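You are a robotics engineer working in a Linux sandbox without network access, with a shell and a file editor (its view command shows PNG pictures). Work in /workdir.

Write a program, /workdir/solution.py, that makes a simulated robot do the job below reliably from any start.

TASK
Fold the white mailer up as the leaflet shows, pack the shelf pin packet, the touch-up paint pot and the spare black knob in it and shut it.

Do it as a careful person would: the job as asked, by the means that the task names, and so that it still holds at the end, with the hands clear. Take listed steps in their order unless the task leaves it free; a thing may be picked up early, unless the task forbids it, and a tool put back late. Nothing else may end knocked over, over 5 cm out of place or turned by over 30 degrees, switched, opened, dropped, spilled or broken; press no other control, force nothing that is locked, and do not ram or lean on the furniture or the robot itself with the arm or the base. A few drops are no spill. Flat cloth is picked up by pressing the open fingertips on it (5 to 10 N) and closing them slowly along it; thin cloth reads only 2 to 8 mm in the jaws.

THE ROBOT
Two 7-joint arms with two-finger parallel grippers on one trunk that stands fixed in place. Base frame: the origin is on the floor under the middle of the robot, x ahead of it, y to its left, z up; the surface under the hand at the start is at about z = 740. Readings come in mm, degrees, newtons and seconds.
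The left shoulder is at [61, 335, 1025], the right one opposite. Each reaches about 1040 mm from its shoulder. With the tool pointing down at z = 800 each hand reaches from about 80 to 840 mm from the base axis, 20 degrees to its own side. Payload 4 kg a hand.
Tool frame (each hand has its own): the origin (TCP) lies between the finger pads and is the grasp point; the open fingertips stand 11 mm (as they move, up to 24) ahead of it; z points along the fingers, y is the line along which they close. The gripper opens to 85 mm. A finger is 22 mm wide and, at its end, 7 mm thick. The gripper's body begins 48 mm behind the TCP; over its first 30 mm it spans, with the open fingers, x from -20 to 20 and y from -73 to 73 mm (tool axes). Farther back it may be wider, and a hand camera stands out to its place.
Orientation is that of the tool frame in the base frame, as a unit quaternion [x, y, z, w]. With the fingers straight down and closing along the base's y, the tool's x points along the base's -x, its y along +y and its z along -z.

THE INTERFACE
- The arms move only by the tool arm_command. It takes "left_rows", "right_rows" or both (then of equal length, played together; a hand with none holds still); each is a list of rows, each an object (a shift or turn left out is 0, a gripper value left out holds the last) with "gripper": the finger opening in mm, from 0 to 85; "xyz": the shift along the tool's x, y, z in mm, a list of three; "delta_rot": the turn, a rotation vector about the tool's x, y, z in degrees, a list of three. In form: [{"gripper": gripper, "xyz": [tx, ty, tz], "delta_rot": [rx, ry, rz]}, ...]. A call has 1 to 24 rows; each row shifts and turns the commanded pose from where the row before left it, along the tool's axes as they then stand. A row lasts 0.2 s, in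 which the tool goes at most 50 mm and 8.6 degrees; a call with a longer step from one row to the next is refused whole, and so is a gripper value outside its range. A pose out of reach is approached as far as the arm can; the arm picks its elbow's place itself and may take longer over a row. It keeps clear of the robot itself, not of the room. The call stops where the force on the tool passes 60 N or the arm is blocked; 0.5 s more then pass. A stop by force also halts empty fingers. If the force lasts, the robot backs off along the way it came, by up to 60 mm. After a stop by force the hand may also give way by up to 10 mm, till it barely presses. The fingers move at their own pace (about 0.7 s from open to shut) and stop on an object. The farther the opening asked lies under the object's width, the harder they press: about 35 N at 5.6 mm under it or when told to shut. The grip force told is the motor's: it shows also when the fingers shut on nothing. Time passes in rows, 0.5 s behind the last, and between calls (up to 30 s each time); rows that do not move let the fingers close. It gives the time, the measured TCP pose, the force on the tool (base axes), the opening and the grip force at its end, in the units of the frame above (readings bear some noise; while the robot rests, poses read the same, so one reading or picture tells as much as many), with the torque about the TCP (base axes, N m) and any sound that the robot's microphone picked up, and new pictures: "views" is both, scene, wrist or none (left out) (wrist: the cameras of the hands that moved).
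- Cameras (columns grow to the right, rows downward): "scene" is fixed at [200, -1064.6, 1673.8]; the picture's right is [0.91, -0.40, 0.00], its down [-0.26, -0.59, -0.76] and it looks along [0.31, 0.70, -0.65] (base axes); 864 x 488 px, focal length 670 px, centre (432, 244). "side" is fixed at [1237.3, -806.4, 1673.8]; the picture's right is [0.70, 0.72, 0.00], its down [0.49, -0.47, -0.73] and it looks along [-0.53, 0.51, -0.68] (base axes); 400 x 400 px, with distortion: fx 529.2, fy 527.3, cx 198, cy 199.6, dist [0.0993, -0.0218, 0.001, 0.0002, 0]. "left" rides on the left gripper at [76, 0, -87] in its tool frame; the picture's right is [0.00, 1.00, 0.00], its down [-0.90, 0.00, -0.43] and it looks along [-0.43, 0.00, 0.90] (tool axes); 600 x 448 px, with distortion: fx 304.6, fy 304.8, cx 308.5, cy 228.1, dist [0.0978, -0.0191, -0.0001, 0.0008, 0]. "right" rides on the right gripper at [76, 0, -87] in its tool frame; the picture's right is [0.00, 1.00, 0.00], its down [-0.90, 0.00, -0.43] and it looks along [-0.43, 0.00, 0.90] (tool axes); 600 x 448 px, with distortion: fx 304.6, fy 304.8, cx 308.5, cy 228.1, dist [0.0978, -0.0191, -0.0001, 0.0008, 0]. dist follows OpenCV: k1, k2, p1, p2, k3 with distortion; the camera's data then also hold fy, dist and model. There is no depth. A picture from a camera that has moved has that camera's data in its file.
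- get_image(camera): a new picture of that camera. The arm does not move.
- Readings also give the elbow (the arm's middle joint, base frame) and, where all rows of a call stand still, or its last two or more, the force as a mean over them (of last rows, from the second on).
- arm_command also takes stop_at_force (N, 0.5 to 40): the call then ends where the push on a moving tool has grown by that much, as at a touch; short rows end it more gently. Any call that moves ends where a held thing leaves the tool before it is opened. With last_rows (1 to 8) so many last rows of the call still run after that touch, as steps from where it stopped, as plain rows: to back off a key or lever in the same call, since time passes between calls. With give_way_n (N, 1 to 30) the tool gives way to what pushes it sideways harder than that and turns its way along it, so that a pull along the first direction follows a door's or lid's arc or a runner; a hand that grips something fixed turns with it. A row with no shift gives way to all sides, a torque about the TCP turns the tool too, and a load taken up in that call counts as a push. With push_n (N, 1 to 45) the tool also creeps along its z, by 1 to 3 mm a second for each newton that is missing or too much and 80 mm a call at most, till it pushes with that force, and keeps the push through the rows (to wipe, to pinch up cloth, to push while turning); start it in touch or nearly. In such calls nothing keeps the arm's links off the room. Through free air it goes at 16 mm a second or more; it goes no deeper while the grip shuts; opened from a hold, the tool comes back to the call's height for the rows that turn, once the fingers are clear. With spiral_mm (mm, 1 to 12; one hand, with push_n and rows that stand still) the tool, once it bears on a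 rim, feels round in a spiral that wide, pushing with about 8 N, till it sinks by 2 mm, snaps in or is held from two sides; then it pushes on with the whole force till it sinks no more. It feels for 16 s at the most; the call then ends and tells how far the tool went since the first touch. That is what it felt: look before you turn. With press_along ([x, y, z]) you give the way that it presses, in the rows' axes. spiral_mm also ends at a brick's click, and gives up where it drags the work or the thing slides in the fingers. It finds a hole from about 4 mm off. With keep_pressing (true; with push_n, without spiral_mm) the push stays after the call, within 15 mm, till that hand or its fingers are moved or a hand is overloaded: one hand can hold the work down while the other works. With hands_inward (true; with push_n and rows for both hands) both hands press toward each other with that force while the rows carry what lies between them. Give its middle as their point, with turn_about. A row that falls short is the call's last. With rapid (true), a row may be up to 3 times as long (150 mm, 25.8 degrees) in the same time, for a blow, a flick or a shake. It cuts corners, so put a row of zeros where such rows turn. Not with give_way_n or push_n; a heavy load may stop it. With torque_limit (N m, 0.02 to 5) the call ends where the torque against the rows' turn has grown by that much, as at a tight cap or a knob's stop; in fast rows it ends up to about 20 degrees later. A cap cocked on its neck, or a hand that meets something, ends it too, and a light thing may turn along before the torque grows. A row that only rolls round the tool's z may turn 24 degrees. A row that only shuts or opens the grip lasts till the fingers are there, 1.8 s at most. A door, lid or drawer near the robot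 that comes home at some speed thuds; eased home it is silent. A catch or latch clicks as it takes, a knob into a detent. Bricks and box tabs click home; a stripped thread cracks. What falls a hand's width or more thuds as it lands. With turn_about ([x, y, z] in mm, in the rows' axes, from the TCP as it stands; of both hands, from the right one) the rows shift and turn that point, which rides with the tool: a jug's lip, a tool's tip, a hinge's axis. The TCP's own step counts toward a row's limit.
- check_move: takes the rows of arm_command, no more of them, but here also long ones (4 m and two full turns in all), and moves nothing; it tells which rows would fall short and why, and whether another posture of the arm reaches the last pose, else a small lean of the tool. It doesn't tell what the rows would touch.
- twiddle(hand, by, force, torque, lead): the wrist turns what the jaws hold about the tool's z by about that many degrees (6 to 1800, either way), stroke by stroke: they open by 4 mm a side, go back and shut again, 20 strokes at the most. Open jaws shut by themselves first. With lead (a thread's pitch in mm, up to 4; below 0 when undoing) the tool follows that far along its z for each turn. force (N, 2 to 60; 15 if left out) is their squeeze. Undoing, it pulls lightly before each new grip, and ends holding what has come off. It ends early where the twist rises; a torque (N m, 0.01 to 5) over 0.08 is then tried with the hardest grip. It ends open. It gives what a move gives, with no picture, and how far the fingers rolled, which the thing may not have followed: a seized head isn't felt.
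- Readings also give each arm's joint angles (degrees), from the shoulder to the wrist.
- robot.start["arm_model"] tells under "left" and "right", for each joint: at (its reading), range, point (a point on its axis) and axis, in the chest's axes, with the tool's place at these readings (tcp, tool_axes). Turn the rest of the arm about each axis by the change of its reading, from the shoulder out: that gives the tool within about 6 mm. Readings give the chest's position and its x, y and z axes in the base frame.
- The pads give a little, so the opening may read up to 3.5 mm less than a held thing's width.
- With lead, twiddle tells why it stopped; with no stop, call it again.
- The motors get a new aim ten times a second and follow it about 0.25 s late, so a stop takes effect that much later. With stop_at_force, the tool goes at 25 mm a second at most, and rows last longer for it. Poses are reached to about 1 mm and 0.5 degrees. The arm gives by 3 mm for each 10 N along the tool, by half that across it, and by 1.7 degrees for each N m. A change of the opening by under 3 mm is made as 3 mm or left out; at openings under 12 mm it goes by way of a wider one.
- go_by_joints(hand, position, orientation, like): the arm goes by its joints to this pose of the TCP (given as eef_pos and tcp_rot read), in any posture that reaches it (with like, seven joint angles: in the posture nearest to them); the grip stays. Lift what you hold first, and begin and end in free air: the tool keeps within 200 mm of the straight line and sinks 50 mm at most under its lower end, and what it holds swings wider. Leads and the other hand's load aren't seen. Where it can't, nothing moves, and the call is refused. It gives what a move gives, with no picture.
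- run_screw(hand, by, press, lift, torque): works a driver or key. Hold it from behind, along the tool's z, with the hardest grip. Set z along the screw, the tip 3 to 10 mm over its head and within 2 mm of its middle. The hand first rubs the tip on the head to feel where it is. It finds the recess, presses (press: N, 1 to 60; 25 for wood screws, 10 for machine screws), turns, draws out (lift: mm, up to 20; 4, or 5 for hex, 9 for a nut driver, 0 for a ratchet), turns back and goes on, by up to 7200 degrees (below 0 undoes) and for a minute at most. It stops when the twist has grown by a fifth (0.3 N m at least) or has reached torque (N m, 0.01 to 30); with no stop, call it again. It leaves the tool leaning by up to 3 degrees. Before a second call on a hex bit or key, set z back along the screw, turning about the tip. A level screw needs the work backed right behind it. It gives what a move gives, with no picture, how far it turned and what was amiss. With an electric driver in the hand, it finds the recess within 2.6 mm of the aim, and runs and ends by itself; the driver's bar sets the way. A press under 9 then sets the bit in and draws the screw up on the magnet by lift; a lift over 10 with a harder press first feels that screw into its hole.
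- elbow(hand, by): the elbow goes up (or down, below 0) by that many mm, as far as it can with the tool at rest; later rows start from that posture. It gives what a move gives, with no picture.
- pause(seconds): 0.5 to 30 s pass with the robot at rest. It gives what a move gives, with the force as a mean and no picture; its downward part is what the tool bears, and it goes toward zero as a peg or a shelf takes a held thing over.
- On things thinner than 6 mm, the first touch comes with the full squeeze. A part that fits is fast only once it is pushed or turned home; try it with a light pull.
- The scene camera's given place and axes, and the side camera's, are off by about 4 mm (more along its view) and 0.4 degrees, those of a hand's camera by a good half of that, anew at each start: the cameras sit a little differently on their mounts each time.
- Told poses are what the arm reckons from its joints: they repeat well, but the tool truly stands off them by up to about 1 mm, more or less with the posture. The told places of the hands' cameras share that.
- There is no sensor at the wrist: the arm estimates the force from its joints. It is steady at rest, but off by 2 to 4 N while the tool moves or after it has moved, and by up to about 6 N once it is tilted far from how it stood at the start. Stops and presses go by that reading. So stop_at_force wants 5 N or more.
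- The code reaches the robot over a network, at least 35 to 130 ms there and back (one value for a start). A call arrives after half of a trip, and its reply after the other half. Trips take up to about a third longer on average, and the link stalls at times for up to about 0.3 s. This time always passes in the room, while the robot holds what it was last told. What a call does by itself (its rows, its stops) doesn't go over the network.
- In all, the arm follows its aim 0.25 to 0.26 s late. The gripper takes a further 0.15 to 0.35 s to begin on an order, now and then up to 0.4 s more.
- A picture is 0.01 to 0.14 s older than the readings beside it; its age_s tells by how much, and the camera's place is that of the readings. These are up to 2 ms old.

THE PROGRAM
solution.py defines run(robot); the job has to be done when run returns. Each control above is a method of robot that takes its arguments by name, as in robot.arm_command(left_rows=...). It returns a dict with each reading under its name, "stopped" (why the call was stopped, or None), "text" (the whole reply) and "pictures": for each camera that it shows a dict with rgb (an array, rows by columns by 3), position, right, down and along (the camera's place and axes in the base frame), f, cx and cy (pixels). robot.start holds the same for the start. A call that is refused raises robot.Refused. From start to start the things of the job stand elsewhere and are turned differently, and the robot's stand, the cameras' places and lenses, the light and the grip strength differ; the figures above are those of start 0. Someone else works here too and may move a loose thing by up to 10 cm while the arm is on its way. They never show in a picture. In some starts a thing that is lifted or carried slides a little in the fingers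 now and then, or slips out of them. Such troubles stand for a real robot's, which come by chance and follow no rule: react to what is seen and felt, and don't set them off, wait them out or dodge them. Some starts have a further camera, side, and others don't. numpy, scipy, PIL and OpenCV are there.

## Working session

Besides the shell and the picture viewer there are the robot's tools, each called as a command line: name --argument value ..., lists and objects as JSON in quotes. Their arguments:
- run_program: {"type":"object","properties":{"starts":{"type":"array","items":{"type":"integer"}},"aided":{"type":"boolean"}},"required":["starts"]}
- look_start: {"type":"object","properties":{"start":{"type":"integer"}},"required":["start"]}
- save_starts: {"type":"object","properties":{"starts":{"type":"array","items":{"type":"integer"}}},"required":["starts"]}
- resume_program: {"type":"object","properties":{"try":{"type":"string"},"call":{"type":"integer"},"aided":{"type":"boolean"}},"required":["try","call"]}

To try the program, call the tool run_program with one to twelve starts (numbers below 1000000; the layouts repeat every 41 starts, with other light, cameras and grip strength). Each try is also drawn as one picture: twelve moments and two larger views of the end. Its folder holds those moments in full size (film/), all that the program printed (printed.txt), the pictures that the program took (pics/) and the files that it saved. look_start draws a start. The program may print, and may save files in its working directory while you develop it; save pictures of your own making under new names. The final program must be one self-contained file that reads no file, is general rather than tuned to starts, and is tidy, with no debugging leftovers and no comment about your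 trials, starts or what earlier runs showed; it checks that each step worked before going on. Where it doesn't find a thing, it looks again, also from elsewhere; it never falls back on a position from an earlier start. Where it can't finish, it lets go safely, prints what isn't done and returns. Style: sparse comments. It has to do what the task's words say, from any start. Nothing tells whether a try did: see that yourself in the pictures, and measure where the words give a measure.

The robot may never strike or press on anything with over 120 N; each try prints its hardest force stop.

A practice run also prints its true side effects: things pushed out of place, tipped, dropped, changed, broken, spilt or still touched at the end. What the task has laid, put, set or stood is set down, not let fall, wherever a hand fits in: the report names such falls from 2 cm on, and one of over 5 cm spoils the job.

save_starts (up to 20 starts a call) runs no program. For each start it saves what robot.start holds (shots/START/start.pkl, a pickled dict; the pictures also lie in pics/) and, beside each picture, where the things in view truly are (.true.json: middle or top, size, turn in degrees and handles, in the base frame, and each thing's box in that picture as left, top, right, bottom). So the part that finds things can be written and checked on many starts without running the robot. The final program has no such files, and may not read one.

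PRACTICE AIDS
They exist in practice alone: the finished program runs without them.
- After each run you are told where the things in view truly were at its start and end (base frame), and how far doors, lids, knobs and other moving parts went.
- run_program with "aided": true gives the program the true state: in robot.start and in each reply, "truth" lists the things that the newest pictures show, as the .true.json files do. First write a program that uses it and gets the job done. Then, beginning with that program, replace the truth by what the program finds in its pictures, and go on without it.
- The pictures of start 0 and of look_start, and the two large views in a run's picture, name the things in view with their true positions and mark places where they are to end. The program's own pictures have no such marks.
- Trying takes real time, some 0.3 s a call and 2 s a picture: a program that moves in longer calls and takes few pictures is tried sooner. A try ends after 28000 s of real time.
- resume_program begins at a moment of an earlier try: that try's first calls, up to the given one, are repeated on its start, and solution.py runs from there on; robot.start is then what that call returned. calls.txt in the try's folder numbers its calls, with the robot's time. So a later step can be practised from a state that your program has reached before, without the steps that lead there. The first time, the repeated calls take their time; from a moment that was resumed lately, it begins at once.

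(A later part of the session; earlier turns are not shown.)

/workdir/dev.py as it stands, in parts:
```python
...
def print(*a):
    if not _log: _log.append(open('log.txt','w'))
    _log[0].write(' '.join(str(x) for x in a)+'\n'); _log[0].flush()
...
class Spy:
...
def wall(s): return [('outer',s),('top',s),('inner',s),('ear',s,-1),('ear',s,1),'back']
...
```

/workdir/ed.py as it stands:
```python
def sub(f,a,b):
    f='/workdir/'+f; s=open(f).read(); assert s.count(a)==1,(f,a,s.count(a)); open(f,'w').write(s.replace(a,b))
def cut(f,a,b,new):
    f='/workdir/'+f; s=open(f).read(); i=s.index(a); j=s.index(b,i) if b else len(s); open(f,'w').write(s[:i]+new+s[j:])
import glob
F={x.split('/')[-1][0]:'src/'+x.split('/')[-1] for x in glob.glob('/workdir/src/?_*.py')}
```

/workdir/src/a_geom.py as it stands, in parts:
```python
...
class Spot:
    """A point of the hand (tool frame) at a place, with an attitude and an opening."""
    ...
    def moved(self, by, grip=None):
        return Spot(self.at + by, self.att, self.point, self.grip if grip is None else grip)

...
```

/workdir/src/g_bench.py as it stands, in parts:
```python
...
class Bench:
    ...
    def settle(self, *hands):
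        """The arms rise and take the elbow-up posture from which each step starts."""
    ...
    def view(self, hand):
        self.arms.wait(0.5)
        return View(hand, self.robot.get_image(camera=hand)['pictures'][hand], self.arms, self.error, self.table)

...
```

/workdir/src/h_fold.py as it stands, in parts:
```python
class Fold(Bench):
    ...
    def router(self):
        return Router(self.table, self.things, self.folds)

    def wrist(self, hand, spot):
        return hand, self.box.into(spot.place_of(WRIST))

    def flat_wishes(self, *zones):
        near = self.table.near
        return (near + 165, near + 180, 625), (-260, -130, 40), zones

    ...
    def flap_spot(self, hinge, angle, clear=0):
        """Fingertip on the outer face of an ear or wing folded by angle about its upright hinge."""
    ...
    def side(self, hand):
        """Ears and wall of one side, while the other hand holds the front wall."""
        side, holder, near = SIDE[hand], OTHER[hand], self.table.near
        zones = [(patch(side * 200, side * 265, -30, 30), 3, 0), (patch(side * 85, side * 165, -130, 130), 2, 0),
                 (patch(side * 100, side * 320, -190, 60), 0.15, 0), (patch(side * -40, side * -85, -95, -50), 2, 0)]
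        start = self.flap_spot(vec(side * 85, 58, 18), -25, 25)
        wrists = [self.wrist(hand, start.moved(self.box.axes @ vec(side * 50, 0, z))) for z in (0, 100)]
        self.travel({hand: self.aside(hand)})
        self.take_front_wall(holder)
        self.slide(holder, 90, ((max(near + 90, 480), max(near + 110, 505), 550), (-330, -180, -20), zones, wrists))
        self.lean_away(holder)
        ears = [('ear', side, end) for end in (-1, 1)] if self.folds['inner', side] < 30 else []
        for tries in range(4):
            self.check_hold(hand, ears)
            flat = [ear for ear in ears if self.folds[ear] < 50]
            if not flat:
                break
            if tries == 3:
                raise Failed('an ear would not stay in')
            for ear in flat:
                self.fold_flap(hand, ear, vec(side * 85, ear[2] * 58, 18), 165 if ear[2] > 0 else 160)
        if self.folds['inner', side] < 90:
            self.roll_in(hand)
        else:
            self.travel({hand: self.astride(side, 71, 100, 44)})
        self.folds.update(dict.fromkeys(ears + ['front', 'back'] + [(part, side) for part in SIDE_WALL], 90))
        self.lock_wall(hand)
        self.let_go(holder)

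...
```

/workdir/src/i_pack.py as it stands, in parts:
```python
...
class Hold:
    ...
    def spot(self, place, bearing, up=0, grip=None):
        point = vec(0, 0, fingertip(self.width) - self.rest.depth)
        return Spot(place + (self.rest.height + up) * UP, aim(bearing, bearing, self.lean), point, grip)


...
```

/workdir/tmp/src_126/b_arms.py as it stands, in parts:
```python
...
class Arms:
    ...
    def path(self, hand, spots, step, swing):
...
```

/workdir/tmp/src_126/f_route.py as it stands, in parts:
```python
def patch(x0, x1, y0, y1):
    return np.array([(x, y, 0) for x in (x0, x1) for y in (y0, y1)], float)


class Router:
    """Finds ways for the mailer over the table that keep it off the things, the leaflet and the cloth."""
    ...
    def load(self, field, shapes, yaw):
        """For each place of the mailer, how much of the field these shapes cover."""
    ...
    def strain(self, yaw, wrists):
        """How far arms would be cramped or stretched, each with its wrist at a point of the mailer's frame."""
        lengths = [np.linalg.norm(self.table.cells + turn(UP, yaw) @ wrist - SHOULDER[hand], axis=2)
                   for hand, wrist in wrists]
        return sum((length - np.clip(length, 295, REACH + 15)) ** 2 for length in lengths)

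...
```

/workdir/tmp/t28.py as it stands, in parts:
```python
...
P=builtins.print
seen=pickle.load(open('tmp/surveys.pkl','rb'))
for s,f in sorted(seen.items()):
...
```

run_program --starts '[39,30,21]' --aided true

```text
start 39: the program ran to its end; ended at 151 s after 60 calls; force stops 0; side effects: none; picture: runs/128_start39/film.png
truly, at the start (base frame, mm): white mailer middle [468.0, -244.0, 741.0], turned -61.0 degrees; shelf pin packet middle [669.0, 19.0, 750.0], turned 114.0 degrees; white mailer inside top [472.0, -242.0, 743.0], turned -61.0 degrees; touch-up paint pot middle [518.0, 51.0, 755.0], turned 169.0 degrees; spare black knob middle [447.0, -7.0, 752.0], turned -106.0 degrees; white mailer front wall middle [394.0, -287.0, 741.0], turned to 0.0 degrees (shut 90.0, open 0.0); white mailer right front ear middle [449.0, -382.0, 741.0], turned to -0.0 degrees (shut 90.0, open 0.0); white mailer right outer wall middle [526.0, -347.0, 741.0], turned to -0.0 degrees (shut 90.0, open 0.0); white mailer right wall top middle [543.0, -376.0, 741.0], turned to 0.0 degrees (shut 90.0, open 0.0); white mailer left inner wall middle [378.0, -85.0, 741.0], turned to 0.0 degrees (shut 90.0, open 0.0); white mailer back wall middle [543.0, -202.0, 741.0], turned to -0.0 degrees (shut 90.0, open 0.0); white mailer left back ear middle [488.0, -107.0, 741.0], turned to 0.0 degrees (shut 90.0, open 0.0); white mailer right inner wall middle [559.0, -404.0, 741.0], turned to 0.0 degrees (shut 90.0, open 0.0); white mailer left lid wing middle [569.0, -74.0, 741.0], turned to 0.0 degrees (shut 90.0, open 0.0); white mailer right back ear middle [596.0, -298.0, 741.0], turned to 0.0 degrees (shut 90.0, open 0.0); white mailer left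 front ear middle [341.0, -190.0, 741.0], turned to -0.0 degrees (shut 90.0, open 0.0)
truly, at the end (base frame, mm): white mailer middle [547.0, -152.0, 742.0], turned -179.0 degrees; shelf pin packet middle [669.0, 19.0, 750.0], turned 114.0 degrees; white mailer inside top [547.0, -156.0, 743.0], turned -179.0 degrees; touch-up paint pot middle [518.0, 51.0, 755.0], turned 169.0 degrees; spare black knob middle [447.0, -7.0, 752.0], turned -106.0 degrees; white mailer lid middle [550.0, -322.0, 742.0], turned to 0.0 degrees (shut 90.0, open 0.0); white mailer back wall middle [548.0, -238.0, 742.0], turned to -0.0 degrees (shut 90.0, open 0.0); white mailer right lid wing middle [451.0, -325.0, 742.0], turned to 0.7 degrees (shut 90.0, open 0.0); white mailer left lid wing middle [649.0, -321.0, 742.0], turned to 0.9 degrees (shut 90.0, open 0.0); white mailer right back ear middle [439.0, -238.0, 742.0], turned to 0.2 degrees (shut 90.0, open 0.0); white mailer tuck flap middle [551.0, -403.0, 742.0], turned to 0.5 degrees (shut 90.0, open 0.0); white mailer left back ear middle [658.0, -234.0, 742.0], turned to 0.4 degrees (shut 90.0, open 0.0); white mailer right outer wall middle [429.0, -154.0, 742.0], turned to 0.0 degrees (shut 90.0, open 0.0); white mailer left outer wall middle [665.0, -150.0, 742.0], turned to 0.1 degrees (shut 90.0, open 0.0); white mailer right wall top middle [396.0, -154.0, 742.0], turned to 0.4 degrees (shut 90.0, open 0.0); white mailer left wall top middle [698.0, -149.0, 742.0], turned to 0.4 degrees (shut 90.0, open 0.0)
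truly, parts that move: white mailer front wall turns from 90 (shut) to 0 (open) degrees: 0 at the start, 0 to 0.2 on the way, 0.1 at the end; white mailer right front ear turns from 90 (shut) to 0 (open) degrees: -0 at the start, -0 to 0.3 on the way, 0.3 at the end; white mailer right outer wall turns from 90 (shut) to 0 (open) degrees: -0 at the start, -0.1 to 0.1 on the way, 0 at the end; white mailer right wall top turns from 90 (shut) to 0 (open) degrees: 0 at the start, 0 to 1.3 on the way, 0.4 at the end; white mailer left inner wall turns from 90 (shut) to 0 (open) degrees: 0 at the start, 0 to 0.1 on the way, 0.1 at the end; white mailer back wall turns from 90 (shut) to 0 (open) degrees: -0 at the start, -0 to -0 on the way, -0 at the end; white mailer left back ear turns from 90 (shut) to 0 (open) degrees: 0 at the start, 0 to 0.4 on the way, 0.4 at the end; white mailer right inner wall turns from 90 (shut) to 0 (open) degrees: 0 at the start, 0 to 0 on the way, -0 at the end

start 30: the program ran to its end; ended at 127 s after 50 calls; force stops 0; side effects: none; picture: runs/128_start30/film.png
truly, at the start (base frame, mm): white mailer middle [572.0, -114.0, 741.0], turned -72.0 degrees; shelf pin packet middle [595.0, 147.0, 750.0], turned 168.0 degrees; white mailer inside top [576.0, -113.0, 743.0], turned -72.0 degrees; touch-up paint pot middle [428.0, 121.0, 755.0], turned 80.0 degrees; spare black knob middle [788.0, 84.0, 752.0], turned 23.0 degrees; white mailer right front ear middle [525.0, -245.0, 741.0], turned to -0.0 degrees (shut 90.0, open 0.0); white mailer front wall middle [491.0, -140.0, 741.0], turned to 0.0 degrees (shut 90.0, open 0.0); white mailer right outer wall middle [608.0, -226.0, 741.0], turned to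 -0.0 degrees (shut 90.0, open 0.0); white mailer right wall top middle [618.0, -258.0, 741.0], turned to 0.0 degrees (shut 90.0, open 0.0); white mailer right inner wall middle [628.0, -288.0, 741.0], turned to 0.0 degrees (shut 90.0, open 0.0); white mailer left inner wall middle [516.0, 60.0, 741.0], turned to 0.0 degrees (shut 90.0, open 0.0); white mailer left front ear middle [458.0, -35.0, 741.0], turned to -0.0 degrees (shut 90.0, open 0.0); white mailer right back ear middle [686.0, -193.0, 741.0], turned to 0.0 degrees (shut 90.0, open 0.0); white mailer left wall top middle [526.0, 30.0, 741.0], turned to 0.0 degrees (shut 90.0, open 0.0); white mailer back wall middle [654.0, -88.0, 741.0], turned to -0.0 degrees (shut 90.0, open 0.0); white mailer left outer wall middle [536.0, -2.0, 741.0], turned to -0.0 degrees (shut 90.0, open 0.0)
truly, at the end (base frame, mm): white mailer middle [544.0, -38.0, 742.0], turned -179.0 degrees; shelf pin packet middle [595.0, 147.0, 750.0], turned 168.0 degrees; white mailer inside top [544.0, -42.0, 743.0], turned -179.0 degrees; touch-up paint pot middle [428.0, 121.0, 755.0], turned 80.0 degrees; spare black knob middle [788.0, 84.0, 752.0], turned 23.0 degrees; white mailer lid middle [545.0, -208.0, 742.0], turned to 0.1 degrees (shut 90.0, open 0.0); white mailer back wall middle [544.0, -124.0, 742.0], turned to -0.1 degrees (shut 90.0, open 0.0); white mailer right lid wing middle [446.0, -210.0, 742.0], turned to 0.5 degrees (shut 90.0, open 0.0); white mailer left lid wing middle [644.0, -208.0, 742.0], turned to 0.9 degrees (shut 90.0, open 0.0); white mailer right back ear middle [434.0, -123.0, 742.0], turned to 0.4 degrees (shut 90.0, open 0.0); white mailer tuck flap middle [546.0, -289.0, 742.0], turned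 to 0.2 degrees (shut 90.0, open 0.0); white mailer left back ear middle [654.0, -121.0, 742.0], turned to 0.9 degrees (shut 90.0, open 0.0); white mailer right outer wall middle [426.0, -39.0, 742.0], turned to 0.1 degrees (shut 90.0, open 0.0); white mailer left outer wall middle [662.0, -37.0, 742.0], turned to 0.1 degrees (shut 90.0, open 0.0); white mailer right wall top middle [393.0, -39.0, 742.0], turned to -0.0 degrees (shut 90.0, open 0.0); white mailer left wall top middle [694.0, -36.0, 742.0], turned to 0.6 degrees (shut 90.0, open 0.0)
truly, parts that move: white mailer right front ear turns from 90 (shut) to 0 (open) degrees: -0 at the start, -0 to 0.3 on the way, 0.3 at the end; white mailer front wall turns from 90 (shut) to 0 (open) degrees: 0 at the start, 0 to 0.3 on the way, 0 at the end; white mailer right outer wall turns from 90 (shut) to 0 (open) degrees: -0 at the start, -0 to 0.1 on the way, 0.1 at the end; white mailer right wall top turns from 90 (shut) to 0 (open) degrees: 0 at the start, 0 to 0 on the way, -0 at the end; white mailer right inner wall turns from 90 (shut) to 0 (open) degrees: 0 at the start, 0 to 0 on the way, -0 at the end; white mailer left inner wall turns from 90 (shut) to 0 (open) degrees: 0 at the start, 0 to 0 on the way, 0 at the end; white mailer left front ear turns from 90 (shut) to 0 (open) degrees: -0 at the start, -0 to 0.1 on the way, 0.1 at the end; white mailer right back ear turns from 90 (shut) to 0 (open) degrees: 0 at the start, 0 to 0.4 on the way, 0.4 at the end

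start 21: the program ran to its end; ended at 126 s after 50 calls; force stops 0; side effects: none; picture: runs/128_start21/film.png
truly, at the start (base frame, mm): white mailer middle [522.0, -139.0, 741.0], turned 66.0 degrees; shelf pin packet middle [572.0, 147.0, 750.0], turned 124.0 degrees; white mailer inside top [519.0, -137.0, 743.0], turned 66.0 degrees; touch-up paint pot middle [666.0, 126.0, 755.0], turned -174.0 degrees; spare black knob middle [473.0, 82.0, 752.0], turned -77.0 degrees; white mailer right lid wing middle [406.0, 21.0, 741.0], turned to 0.0 degrees (shut 90.0, open 0.0); white mailer left outer wall middle [474.0, -247.0, 741.0], turned to -0.0 degrees (shut 90.0, open 0.0); white mailer left wall top middle [461.0, -277.0, 741.0], turned to 0.0 degrees (shut 90.0, open 0.0); white mailer left inner wall middle [448.0, -306.0, 741.0], turned to 0.0 degrees (shut 90.0, open 0.0); white mailer right back ear middle [490.0, -4.0, 741.0], turned to 0.0 degrees (shut 90.0, open 0.0); white mailer left front ear middle [555.0, -274.0, 741.0], turned to -0.0 degrees (shut 90.0, open 0.0); white mailer left back ear middle [400.0, -205.0, 741.0], turned to 0.0 degrees (shut 90.0, open 0.0); white mailer right inner wall middle [597.0, 28.0, 741.0], turned to 0.0 degrees (shut 90.0, open 0.0); white mailer front wall middle [601.0, -174.0, 741.0], turned to 0.0 degrees (shut 90.0, open 0.0); white mailer right wall top middle [584.0, -1.0, 741.0], turned to 0.0 degrees (shut 90.0, open 0.0); white mailer back wall middle [444.0, -104.0, 741.0], turned to -0.0 degrees (shut 90.0, open 0.0)
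truly, at the end (base frame, mm): white mailer middle [496.0, -109.0, 742.0], turned -179.0 degrees; shelf pin packet middle [572.0, 147.0, 750.0], turned 124.0 degrees; white mailer inside top [496.0, -113.0, 743.0], turned -179.0 degrees; touch-up paint pot middle [666.0, 126.0, 755.0], turned -174.0 degrees; spare black knob middle [473.0, 82.0, 752.0], turned -77.0 degrees; white mailer back wall middle [497.0, -195.0, 742.0], turned to -0.0 degrees (shut 90.0, open 0.0); white mailer front wall middle [495.0, -23.0, 742.0], turned to 0.3 degrees (shut 90.0, open 0.0); white mailer left outer wall middle [614.0, -107.0, 742.0], turned to 0.0 degrees (shut 90.0, open 0.0); white mailer right outer wall middle [378.0, -111.0, 742.0], turned to 0.0 degrees (shut 90.0, open 0.0); white mailer left back ear middle [607.0, -192.0, 742.0], turned to 0.4 degrees (shut 90.0, open 0.0); white mailer left front ear middle [604.0, -22.0, 742.0], turned to 0.3 degrees (shut 90.0, open 0.0); white mailer right back ear middle [387.0, -195.0, 742.0], turned to 0.3 degrees (shut 90.0, open 0.0); white mailer left wall top middle [647.0, -107.0, 742.0], turned to -0.0 degrees (shut 90.0, open 0.0); white mailer right front ear middle [385.0, -26.0, 742.0], turned to 0.3 degrees (shut 90.0, open 0.0); white mailer right wall top middle [345.0, -111.0, 742.0], turned to 0.9 degrees (shut 90.0, open 0.0); white mailer lid middle [498.0, -279.0, 742.0], turned to 0.0 degrees (shut 90.0, open 0.0)
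truly, parts that move: white mailer right lid wing turns from 90 (shut) to 0 (open) degrees: 0 at the start, 0 to 0.5 on the way, 0.5 at the end; white mailer left outer wall turns from 90 (shut) to 0 (open) degrees: -0 at the start, -0 to 0.1 on the way, 0 at the end; white mailer left wall top turns from 90 (shut) to 0 (open) degrees: 0 at the start, 0 to 0 on the way, -0 at the end; white mailer left inner wall turns from 90 (shut) to 0 (open) degrees: 0 at the start, 0 to 0 on the way, -0 at the end; white mailer right back ear turns from 90 (shut) to 0 (open) degrees: 0 at the start, 0 to 0.3 on the way, 0.3 at the end; white mailer left front ear turns from 90 (shut) to 0 (open) degrees: -0 at the start, -0 to 0.3 on the way, 0.3 at the end; white mailer left back ear turns from 90 (shut) to 0 (open) degrees: 0 at the start, 0 to 0.4 on the way, 0.4 at the end; white mailer right inner wall turns from 90 (shut) to 0 (open) degrees: 0 at the start, 0 to 0 on the way, -0 at the end
```

```bash
cd /workdir && for d in runs/128_*; do echo == $d; cut -c1-110 $d/log.txt; done
```

```text
== runs/128_start21
#15 survey near 332 523,-137,66 q0.92 | err [ 0.6  1.6 -0. ] 
    {'shelf pin packet': array([572., 150.]), 'paint pot': array([666., 127.]), 'black knob': array([473.,  83
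   D#20 16 l F[ 5  0 15] went[-141   40] r F[-2 -3 14] went[100  76]
#28 lay_out 534,-150,125 q0.94 | err [0.3 0.3 0.5] 
   D#33 19 l F[ 1  4 14] went[-146  -24] r F[-6 -2 14] went[ 55 -57]
#40 lay_out 519,-115,169 q0.97 | err [ 0.8 -0.4  0.3] 
   D#43 16 l F[ 3  1 12] went[-45 -11] r F[ 5 -1 13] went[25 23]
#50 lay_out 496,-109,-179 q1.00 | err [ 0.1 -0.1 -0. ] 
DONE
== runs/128_start30
#16 survey near 380 571,-113,-72 q0.98 | err [-1.1  0.7  0.1] 
    {'shelf pin packet': array([592., 148.]), 'paint pot': array([426., 120.]), 'black knob': array([785.,  86
   D#21 15 l F[-3  3 11] went[134 -24] r F[ 6 -3 16] went[-128  -77]
#27 lay_out 554,-108,-124 q0.99 | err [-1.   0.8  0.3] 
   D#31 20 l F[-1  0 13] went[95 18] r F[  4 -10  14] went[-112  -18]
#39 lay_out 537,-45,-174 q0.99 | err [-0.8  0.1  0.1] 
   D#43 15 l F[-2 -8 14] went[17 23] r F[-2 -5 18] went[-22   0]
#50 lay_out 543,-38,-179 q0.94 | err [-1.3  0.2 -0.2] 
DONE
== runs/128_start39
#16 survey near 328 467,-245,-60 q0.94 | err [-0.5 -1.2  0.5] 
    {'shelf pin packet': array([668.,  19.]), 'paint pot': array([516.,  51.]), 'black knob': array([446.,  -7
   D#21 15 l F[-3  1 13] went[125 -49] r F[ 8 -2 18] went[-93 -58]
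#28 lay_out 499,-241,-110 q0.97 | err [-0.7 -0.6  0.3] 
   D#32 16 l F[-4  5 14] went[129  -7] r F[ 2 -4 13] went[-130   37]
#39 lay_out 504,-195,-162 q0.97 | err [-1.8 -0.5  0. ] 
   D#42 16 l F[-2  0 16] went[78 88] r F[-6 -7 14] went[-31  17]
#49 lay_out 543,-153,-178 q0.95 | err [-0.  -0.8  0.4] 
   D#53 15 l F[-6 -2 14] went[10  6] r F[ 4  5 13] went[-6 -3]
#60 lay_out 546,-153,-179 q0.93 | err [-0.6 -0.7  0.1] 
DONE
```

```bash
cd /workdir && cat > tmp/t33.py <<'E'
import dev,pickle,builtins
from dev import *
from multiprocessing import Pool
P=builtins.print; cv2.setNumThreads(1)
class Stop(Exception): pass
s0=Router.strain; w0=Router.way
def one(a):
    s,f=a; line=[]
    for W in (1,6):
        Router.strain=lambda self,*a: W*s0(self,*a)
        J=Job.__new__(Job); J.__dict__.update(pickle.load(open(f,'rb'))); out=[]
        w=J.flat_wishes((patch(-8, 68, -158, -100), 3, 0.3), (patch(-20, 60, 265, 322), 3, 0.03))
        Router.way=w0; fr=J.router().way(J.box,180,w); J.box=fr[-1]; J.folds.update(front=90,back=90); J.lean=15
        J.travel=J.take_front_wall=lambda *a:None; J.go=lambda *a,**k:None
        def la(h): raise Stop()
        J.lean_away=la
        def way(self,start,yaw,wishes,wr):
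            fr=w0(self,start,yaw,wishes,wr); e=fr[-1]
            out.append('(%d,%d) s%d'%(*e.origin[:2],self.table.at(s0(self,yaw,wishes[3]),[e.origin])[0]**.5)); return fr
        Router.way=way
        for hand in('right','left'):
            try: J.side(hand)
            except Stop: pass
            J.folds.update(dict.fromkeys(wall(SIDE[hand]),90))
        line.append(' '.join(out))
    return s,line
for s,l in Pool(4).map(one,sorted(pickle.load(open('tmp/surveys.pkl','rb')).items())):
    if l[0]!=l[1] or 's0' not in l[0]: P(s,l)
E
time ./R tmp/t33.py
```

```text
6 ['(480,-148) s0 (488,-256) s0', '(484,-148) s0 (488,-256) s0']
37 ['(508,-100) s1 (508,-208) s0', '(512,-100) s0 (512,-208) s0']
real	0m35.447s
user	1m0.801s
sys	0m8.793s
```

```bash
cd /workdir && sed -i 's/if l\[0\]!=l\[1\] or .*/P(s,l[0])/; s/for W in (1,6)/for W in (1,)/' tmp/t33.py && ./R tmp/t33.py > tmp/a.txt; ./R - <<'E'
from ed import *
sub(F['h'],"""        start = self.flap_spot(vec(side * 85, 58, 18), -25, 25)
        wrists = [self.wrist(hand, start.moved(self.box.axes @ vec(side * 50, 0, z))) for z in (0, 100)]
""","""        starts = [self.flap_spot(vec(side * 85, y, 18), -25, 25) for y in (-58, 58)]
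        wrists = [self.wrist(hand, spot.moved(self.box.axes @ vec(side * 50, 0, z))) for spot in starts for z in (0, 100)]
""")
sub(F['f'],"return sum((length - np.clip","return 4 * sum((length - np.clip")
E
./R tmp/t33.py > tmp/b.txt; diff tmp/a.txt tmp/b.txt | grep '^[<>]' | sort -k2 -n -s; grep '^31' tmp/b.txt
```

```text
< 6 (480,-148) s0 (488,-256) s0
> 6 (484,-148) s0 (488,-256) s0
< 13 (544,-232) s0 (540,-276) s0
> 13 (544,-232) s5 (540,-276) s0
< 31 (588,-216) s0 (452,-344) s0
> 31 (448,-304) s0 (452,-344) s0
< 37 (508,-100) s1 (508,-208) s0
> 37 (512,-100) s0 (512,-208) s0
31 (448,-304) s0 (452,-344) s0
```

```bash
cd /workdir && ls tmp/*leaf* pics 2>/dev/null | head; ./M -c 1 -s 3.2 -b 0,80,280,420 runs/124_start37/pics/289_scene.png; cp tmp/m.png tmp/m1.png; ./M -c 1 -s 3.2 -b 60,10,420,330 runs/118_start31/film/11_611s.png; python -c "
from PIL import Image
print(Image.open('runs/118_start31/film/11_611s.png').size)"
```

```text
pics:
1 (896, 1088)
1 (1152, 1024)
(640, 400)
```

```bash
cd /workdir && cat > solution.py <<'E'
import sys; sys.path.insert(0,'/workdir'); import dev
from dev import *
def run(robot):
    J=Job(Spy(robot)); J.settle(*HANDS)
    for y,z in ((-60,930),(60,930)):
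        J.go('left',Spot([640,y,z+60],aim(0,180,62),CAMERA,85)); J.view('left')
E
grep -h -o '"name": "leaflet"[^}]*' shots/0/pics/*.true.json | head -2; python - <<'E'
import json,glob
for f in glob.glob('/workdir/shots/0/pics/*.true.json'):
    t=json.load(open(f)); t=t['things'] if isinstance(t,dict) else t
    for x in t:
        if 'leaf' in x['name']: print(x)
E
grep -l "" tmp/*.png | head -50 | tr '\n' ' '; ls -d runs/00*
```

```text
tmp/like_380_left.png tmp/like_408_left.png tmp/like_414_left.png tmp/m.png tmp/m1.png tmp/m2.png tmp/m3.png runs/003_start0
runs/004_start5
runs/005_start5
runs/006_start5
runs/007_start5
runs/008_start5
runs/009_start5
```

```bash
cd /workdir && ls src tmp | head -100 && wc -l src/*.py && cat B && cat D
```

```text
src:
a_geom.py
b_arms.py
c_view.py
d_mailer.py
e_things.py
f_route.py
g_bench.py
h_fold.py
i_pack.py
j_shut.py
k_job.py
l_run.py

tmp:
a.txt
b.txt
base.pkl
before.py
h_fold_103.py
layouts.pkl
like_380_left.png
like_408_left.png
like_414_left.png
lint.py
m.png
m1.png
m2.png
m3.png
mk.py
new.pkl
old_fold.py
solution_105.py
solution_116.py
solution_118.py
src_126
src_old
survey_31.pkl
survey_32.pkl
survey_33.pkl
survey_34.pkl
survey_35.pkl
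survey_36.pkl
survey_37.pkl
survey_38.pkl
survey_39.pkl
survey_40.pkl
surveys.pkl
t1.py
t10.py
t11.py
t12.py
t13.py
t14.py
t15.py
t16.py
t17.py
t18.py
t2.py
t20.py
t21.py
t22.py
t23.py
t24.py
t25.py
t26.py
t27.py
t28.py
t29.py
t3.py
t30.py
t31.pkl
t31.py
t32.py
t33.py
t4.py
t5.py
t6.py
t7.py
t8.py
t9.py
  113 src/a_geom.py
  152 src/b_arms.py
  106 src/c_view.py
  206 src/d_mailer.py
  157 src/e_things.py
   72 src/f_route.py
  142 src/g_bench.py
  371 src/h_fold.py
  176 src/i_pack.py
   62 src/j_shut.py
   84 src/k_job.py
   17 src/l_run.py
 1658 total
#!/bin/sh
# build the final solution
cd /workdir; cat src/[a-z]_*.py > solution.py; python tmp/lint.py; wc -l solution.py
#!/bin/sh
cd /workdir; printf '%s\n' "import sys; sys.path.insert(0,'/workdir'); import dev" "def run(robot):" "    ${1:-dev.AIDED=1; dev.watch(); dev.drive(robot)}" > solution.py
```

View /workdir/tmp/m1.png

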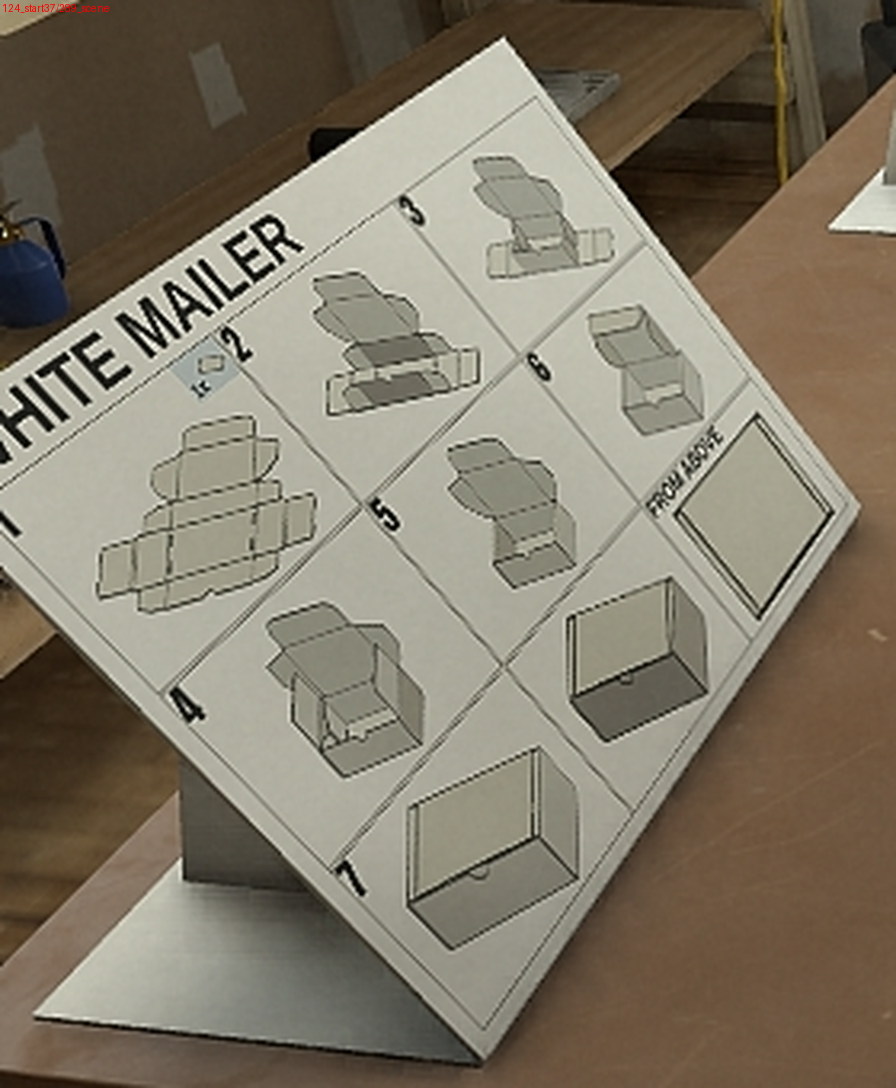

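View /workdir/tmp/m.png

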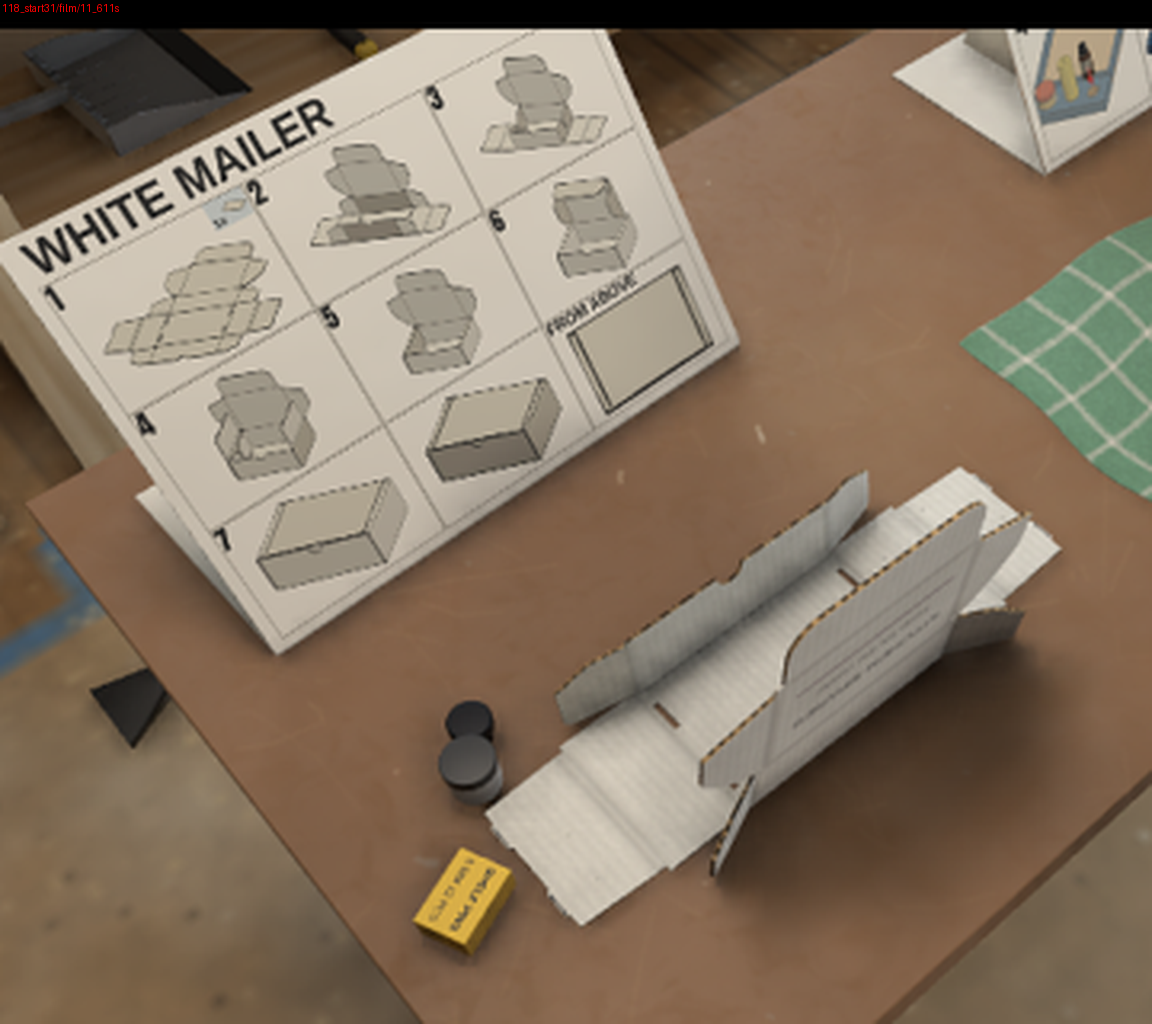

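```bash
cd /workdir && cat src/a_geom.py src/b_arms.py src/c_view.py
```

```text
"""Folds a flat roll-end mailer with two hands, packs three things in it and shuts it, by the hand cameras alone."""
import math
import re
from collections import namedtuple
from contextlib import suppress
from functools import partial

import cv2
import numpy as np
from scipy import ndimage, optimize
from scipy.spatial.transform import Rotation

HANDS = ('left', 'right')
EX, EY, UP = np.eye(3)
TABLE = 740


class Failed(Exception):
    pass


class OutOfReach(Failed):
    pass


def vec(*a):
    return np.array(a, float)


def sind(a):
    return np.sin(np.radians(a))


def cosd(a):
    return np.cos(np.radians(a))


def wrap(a):
    return (a + 180) % 360 - 180


def turn(axis, degrees):
    return Rotation.from_rotvec(np.radians(degrees) * np.asarray(axis, float)).as_matrix()


def heading(a):
    return vec(cosd(a), sind(a), 0)


def bearing_of(way):
    return math.degrees(math.atan2(way[1], way[0]))


def aim(camera, toward=0, lean=0):
    """Hand attitude: the bearing of its camera, and a lean of its body toward a bearing."""
    return vec(camera, -lean * sind(toward), lean * cosd(toward))


def matrix(att):
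    upright = np.column_stack([heading(att[0]), heading(att[0] - 90), -UP])
    return turn([att[1], att[2], 0], 1) @ upright


def attitude(R):
    axis = np.cross(UP, -R[:, 2])
    size = np.linalg.norm(axis)
    tilt = axis / max(size, 1e-9) * math.degrees(math.atan2(size, -R[2, 2]))
    x = turn(tilt, -1) @ R[:, 0]
    return vec(bearing_of(x), tilt[0], tilt[1])


def turned(att, *turns):
    R = matrix(att)
    for axis, degrees in turns:
        R = turn(axis, degrees) @ R
    return attitude(R)


TCP = vec(0, 0, 0)
TIP = vec(0, 0, 24)
WRIST = vec(0, 0, -310)


class Spot:
    """A point of the hand (tool frame) at a place, with an attitude and an opening."""

    def __init__(self, at, att, point=TIP, grip=None):
        self.at, self.att = np.asarray(at, float), np.asarray(att, float)
        self.point, self.grip = np.asarray(point, float), grip

    def moved(self, by, grip=None):
        return Spot(self.at + by, self.att, self.point, self.grip if grip is None else grip)

    def place_of(self, point):
        return self.at + (point - self.point) @ matrix(self.att).T


class Frame:
    """An upright frame on the table."""

    def __init__(self, x, y, z, yaw):
        self.origin, self.yaw = vec(x, y, z), yaw
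        self.axes = turn(UP, yaw)

    def out(self, p):
        return np.asarray(p, float) @ self.axes.T + self.origin

    def into(self, p):
        return (np.asarray(p, float) - self.origin) @ self.axes

    def spot(self, at, att, point=TIP, grip=None):
        tilt = self.axes[:2, :2] @ att[1:]
        return Spot(self.out(at), vec(att[0] + self.yaw, *tilt), point, grip)


SIDE = {'left': 1, 'right': -1}
OTHER = {'left': 'right', 'right': 'left'}
SHOULDER = {hand: vec(61, 335 * side, 1025) for hand, side in SIDE.items()}
REACH = 700
SHUT = 4


def sole(att):
    """How far the lowest corner of the shut fingertips lies under their middle."""
    R = matrix(att)
    return 11 * abs(R[2, 0]) + 9.5 * abs(R[2, 1])


def fingertip(opening):
    """How far the fingertips stand ahead of the TCP."""
    return math.sqrt(57.5 ** 2 - (opening / 2 - 5.7) ** 2) - 33


def stretch(hand, spot):
    """From the shoulder to the wrist."""
    return spot.place_of(WRIST) - SHOULDER[hand]


def reachable(hand, spot):
    """A spot in free air, drawn toward the shoulder as far as the arm needs."""
    arm = stretch(hand, spot)
    excess = 1 - math.sqrt(max(REACH ** 2 - arm[2] ** 2, 0)) / max(np.hypot(*arm[:2]), 1)
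    return spot.moved(-max(excess, 0) * vec(*arm[:2], 0))


def unwound(hand, att):
    """The same attitude with its roll inside the range of that wrist."""
    least = 135 * SIDE[hand]
    return vec((att[0] - least) % 360 + least, att[1], att[2])


class Arms:
    """Turns spots into rows and keeps track of what each hand was told."""

    def __init__(self, robot):
        self.robot, self.now, self.clicks = robot, robot.start, 0
        self.pos, self.att = {}, {}
        for hand in HANDS:
            self.adopt(hand)

    def measured(self, hand):
        return np.array(self.now[hand + '_eef_pos']), Rotation.from_quat(self.now[hand + '_tcp_rot']).as_matrix()

    def adopt(self, hand):
        self.pos[hand], R = self.measured(hand)
        self.att[hand] = unwound(hand, attitude(R))

    def told(self, hand, point=TIP):
        return self.pos[hand] + matrix(self.att[hand]) @ point

    def where(self, hand, point=TIP):
        p, R = self.measured(hand)
        return p + R @ point

    def force(self, hand):
        return np.array(self.now[hand + '_force'])

    def width(self, hand):
        return self.now[hand + '_gripper_width']

    def twisted(self, hand):
        """Passing near a straight wrist or an upright shoulder can leave the arm wound half round."""
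        return max(abs(angle) for angle in self.now[hand + '_joint angles'][0:5:2]) > 115

    def shifted(self, hand, by, grip=None):
        return Spot(self.pos[hand] + by, self.att[hand], TCP, grip)

    def path(self, hand, spots, step, swing):
        p, att, poses = self.pos[hand], self.att[hand], []
        for s in spots:
            a0, a1, p0 = att, unwound(hand, s.att), p + matrix(att) @ s.point
            angle = abs(a1[0] - a0[0]) + np.linalg.norm(a1[1:] - a0[1:])
            way = np.linalg.norm(s.at - p0) + np.radians(angle) * np.linalg.norm(s.point)
            n = max(1, math.ceil(way / step - 1e-6), math.ceil(angle / swing - 1e-6))
            for t in np.arange(1, n + 1) / n:
                att = a0 + t * (a1 - a0)
                p = p0 + t * (s.at - p0) - matrix(att) @ s.point
                poses.append((p, att, s.grip))
        return poses

    def rows(self, hand, poses):
        p, R, rows = self.pos[hand], matrix(self.att[hand]), []
        for q, att, grip in poses:
            Q = matrix(att)
            rows.append({'xyz': (R.T @ (q - p)).tolist(),
                         'delta_rot': np.degrees(Rotation.from_matrix(R.T @ Q).as_rotvec()).tolist()})
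            if grip is not None:
                rows[-1]['gripper'] = float(grip)
            p, R = q, Q
        return rows

    def move(self, ways, step=40, swing=8, carrying=False, **options):
        """ways: spots by hand. Returns True where a touch that was asked for ended the move."""
        paths = {h: self.path(h, spots, step, swing) for h, spots in ways.items()}
        for _ in range(30):
            if not any(paths.values()):
                return False
            n = min(24, max(map(len, paths.values())))
            parts = {h: (p + p[-1:] * n)[:n] for h, p in paths.items() if p}
            before = {h: (self.pos[h], self.att[h], None) for h in HANDS}
            self.note(self.robot.arm_command(**{h + '_rows': self.rows(h, p) for h, p in parts.items()}, **options))
            text = self.now['text']
            if self.now['stopped']:
                for h in HANDS:
                    self.adopt(h)
                row = re.search(r'stopped in row (\d+).*left the tool', text)
                if not row and 'stop_at_force' in options:
                    return True
                if not row or carrying:
                    raise Failed(self.now['stopped'])
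                # Card that was only being pushed counted as held: go on, with the other hand's press restored.
                for h in HANDS:
                    rest = paths[h][min(int(row[1]), len(paths[h])) - 1:] if paths.get(h) else [before[h]]
                    paths[h] = self.rejoin(h, rest)
                continue
            for h, part in parts.items():
                self.pos[h], self.att[h] = part[-1][:2]
                paths[h] = paths[h][n:]
                if f'{h} hand out of reach' in text:
                    self.adopt(h)
                    if np.linalg.norm(self.pos[h] - part[-1][0]) > 15:
                        raise OutOfReach(f'out of reach of the {h} hand')
                    paths[h] = paths[h] and self.rejoin(h, paths[h])
        raise Failed('a move did not end')

    def rejoin(self, hand, poses):
        p, att, grip = poses[0]
        return self.path(hand, [Spot(p, att, TCP, grip)], 6, 4) + poses[1:]

    def note(self, reply):
        self.now = reply
        self.clicks += sum(sounds.count('click') for sounds in re.findall(r'heard: (.*)', reply['text']))

    def wait(self, seconds):
        self.note(self.robot.pause(seconds=seconds))

    def press(self, hand, force):
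        self.note(self.robot.arm_command(**{hand + '_rows': [{'xyz': [0, 0, 0]}] * 8}, push_n=force))
        self.back_off(hand)

    def back_off(self, *hands):
        """After a press by force the aim lies at an unknown depth, so the hands rise and are read anew."""
        self.move({hand: [self.shifted(hand, 36 * UP)] for hand in hands}, step=6)
        for hand in hands:
            self.adopt(hand)


CAMERA = vec(76, 0, -87)
BROWN = vec(0.61, 0.47, 0.37)
OWN_HAND = np.array([(264, 246), (350, 246), (370, 317), (430, 319), (600, 422), (600, 448), (0, 448), (0, 424),
                     (183, 319), (246, 317)])


class View:
    """A wrist picture, with its colours scaled so that the table is always the same brown."""

    def __init__(self, hand, picture, arms, error, table):
        self.hand, self.error = hand, error
        self.position = np.array(picture['position'], float)
        self.axes = np.column_stack([picture[k] for k in ('right', 'down', 'along')]).astype(float)
        self.focal = vec(picture['f'], picture.get('fy', picture['f']))
        self.centre = vec(picture['cx'], picture['cy'])
        self.dist = np.array(picture.get('dist', [0] * 5), float)
        rgb = cv2.GaussianBlur(picture['rgb'].astype(np.float32), (0, 0), 0.7)
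        self.seen = self.unhidden(rgb.shape[:2], arms)
        self.rgb = rgb * (BROWN / self.table_colour(rgb)).astype(np.float32)
        self.rate(table)

    def rate(self, table):
        """white is 1 on card and 0 on the table, in shade too. card is 1 for yes, -1 for no and 0 for unknown."""
        r, g, b = np.moveaxis(np.log(self.rgb + 0.02), -1, 0)
        self.white = np.clip(1 - 2.1 * abs(r - b) - 4 * np.maximum(abs(g - 0.48 * r - 0.52 * b) - 0.05, 0), 0, 1)
        lit = np.clip(self.rgb.max(2) / 0.08 - 2, 0, 1)
        self.plain, cluttered = self.seen, 0
        if table:
            ground = self.ground()
            # The cloth's hem and checks would pass for card.
            self.white = np.where(table.at(table.cloth, ground) < 12, ndimage.grey_opening(self.white, 9), self.white)
            cluttered = table.at(table.standing, ground) < 26
            self.plain = self.seen * (table.at(table.inside, ground) > 6) * ~cluttered
        card = np.clip((self.white - np.where(self.plain, 0.38, 0.62)) / 0.15, -1, 1)
        self.card = np.minimum(card, lit * (1 - cluttered)) * self.seen

    def ground(self):
        """Where each pixel's ray meets the plane of the table."""
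        pixels = np.indices(self.seen.shape)[::-1].reshape(2, -1).T
        flat = cv2.undistortPoints(((pixels - self.centre) / self.focal)[:, None], np.eye(3), self.dist)[:, 0]
        rays = np.column_stack([flat, np.ones(len(flat))]) @ self.axes.T
        ends = self.position + rays * (TABLE - self.position[2]) / np.minimum(rays[:, 2:], -0.01)
        return ends.reshape(*self.seen.shape, 3)

    def table_colour(self, rgb):
        pixels = rgb[:320, 100:-100][self.seen[:320, 100:-100] > 0]
        r, g, b = pixels.T
        brown = pixels[(r > 1.18 * g) & (g > 1.12 * b) & (b > 0.4 * r) & (r > 50)]
        if len(brown) < 500:
            return BROWN * max(np.percentile(rgb, 97), 1)
        redness = brown[:, 0] / brown[:, 1]
        return np.median(brown[redness > np.percentile(redness, 85) - 0.08], 0)

    def unhidden(self, size, arms):
        mask = np.ones(size, np.uint8)
        apart = np.sign(OWN_HAND[:, :1] - 304) * (1.2, 0) * max(arms.width(self.hand) - SHUT, 0)
        cv2.fillPoly(mask, [(OWN_HAND + apart).astype(np.int32)], 0)
        other = OTHER[self.hand]
        joints = [arms.where(other, vec(x, 0, z)) for x, z in ((0, 15), (0, -45), (25, -130), (0, -310))]
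        joints.append(arms.now[other + '_elbow'])
        steps = np.linspace(0, 4, 50)
        balls = np.column_stack([np.interp(steps, range(5), c) for c in np.array(joints).T])
        depths = (balls - self.position) @ self.axes[:, 2]
        for uv, depth, radius in zip(self.project(balls), depths, np.interp(steps, range(5), [25, 80, 95, 65, 70])):
            if depth > radius:
                cv2.circle(mask, tuple(int(c) for c in uv), int(self.focal[0] * radius / depth), 0, -1)
        return mask

    def project(self, points, error=None):
        error = self.error[self.hand] if error is None else error
        local = ((np.asarray(points, float) - self.position) @ self.axes - error[:3]) @ turn(error[3:], 1)
        x, y = np.moveaxis(local[..., :2] / np.maximum(local[..., 2:], 1), -1, 0)
        k1, k2, p1, p2, k3 = self.dist
        r2 = np.minimum(x * x + y * y, 2.5)
        k = 1 + r2 * (k1 + r2 * (k2 + r2 * k3))
        x, y = np.clip(x, -3, 3), np.clip(y, -3, 3)
        bent = [x * k + 2 * p1 * x * y + p2 * (r2 + 2 * x * x), y * k + p1 * (r2 + 2 * y * y) + 2 * p2 * x * y]
        return self.centre + self.focal * np.stack(bent, -1)

    def read(self, image, uv):
        uv = np.asarray(uv, np.float32)
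        shaped = uv if uv.ndim == 3 else uv[None]
        out = cv2.remap(image.astype(np.float32), shaped[..., 0], shaped[..., 1], cv2.INTER_LINEAR)
        return out if uv.ndim == 3 else out[0]

    def cover(self, solids):
        """The pixels that these convex solids hide."""
        mask, pixels = np.zeros_like(self.seen), np.round(self.project(np.vstack(solids)) * 16).astype(np.int32)
        for corners in np.split(pixels, np.cumsum([len(solid) for solid in solids[:-1]], dtype=int)):
            cv2.fillConvexPoly(mask, cv2.convexHull(corners), 1, shift=4)
        return mask

    def edges(self, uv, normals, reach):
        """For each point, how far along its normal the white falls most steeply, and by how much."""
        steps = np.arange(-reach - 2, reach + 2.1, 0.5)
        line = uv[:, None] + normals[:, None] * steps[:, None]
        profile = self.read(self.white, line)
        fall = profile[:, :-4] - profile[:, 4:]
        steps, row = steps[2:-2], np.arange(len(uv))
        best = np.argmax((fall * (1 - 0.4 * (steps / reach) ** 2))[:, 2:-2], 1) + 2
        near = best[:, None] + np.arange(-2, 3)
        weight = np.maximum(fall[row[:, None], near] - 0.5 * fall[row, best][:, None], 1e-9)
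        clear = self.read(self.seen, line).min(1) > 0.99
        return (steps[near] * weight).sum(1) / weight.sum(1), fall[row, best] * clear
```

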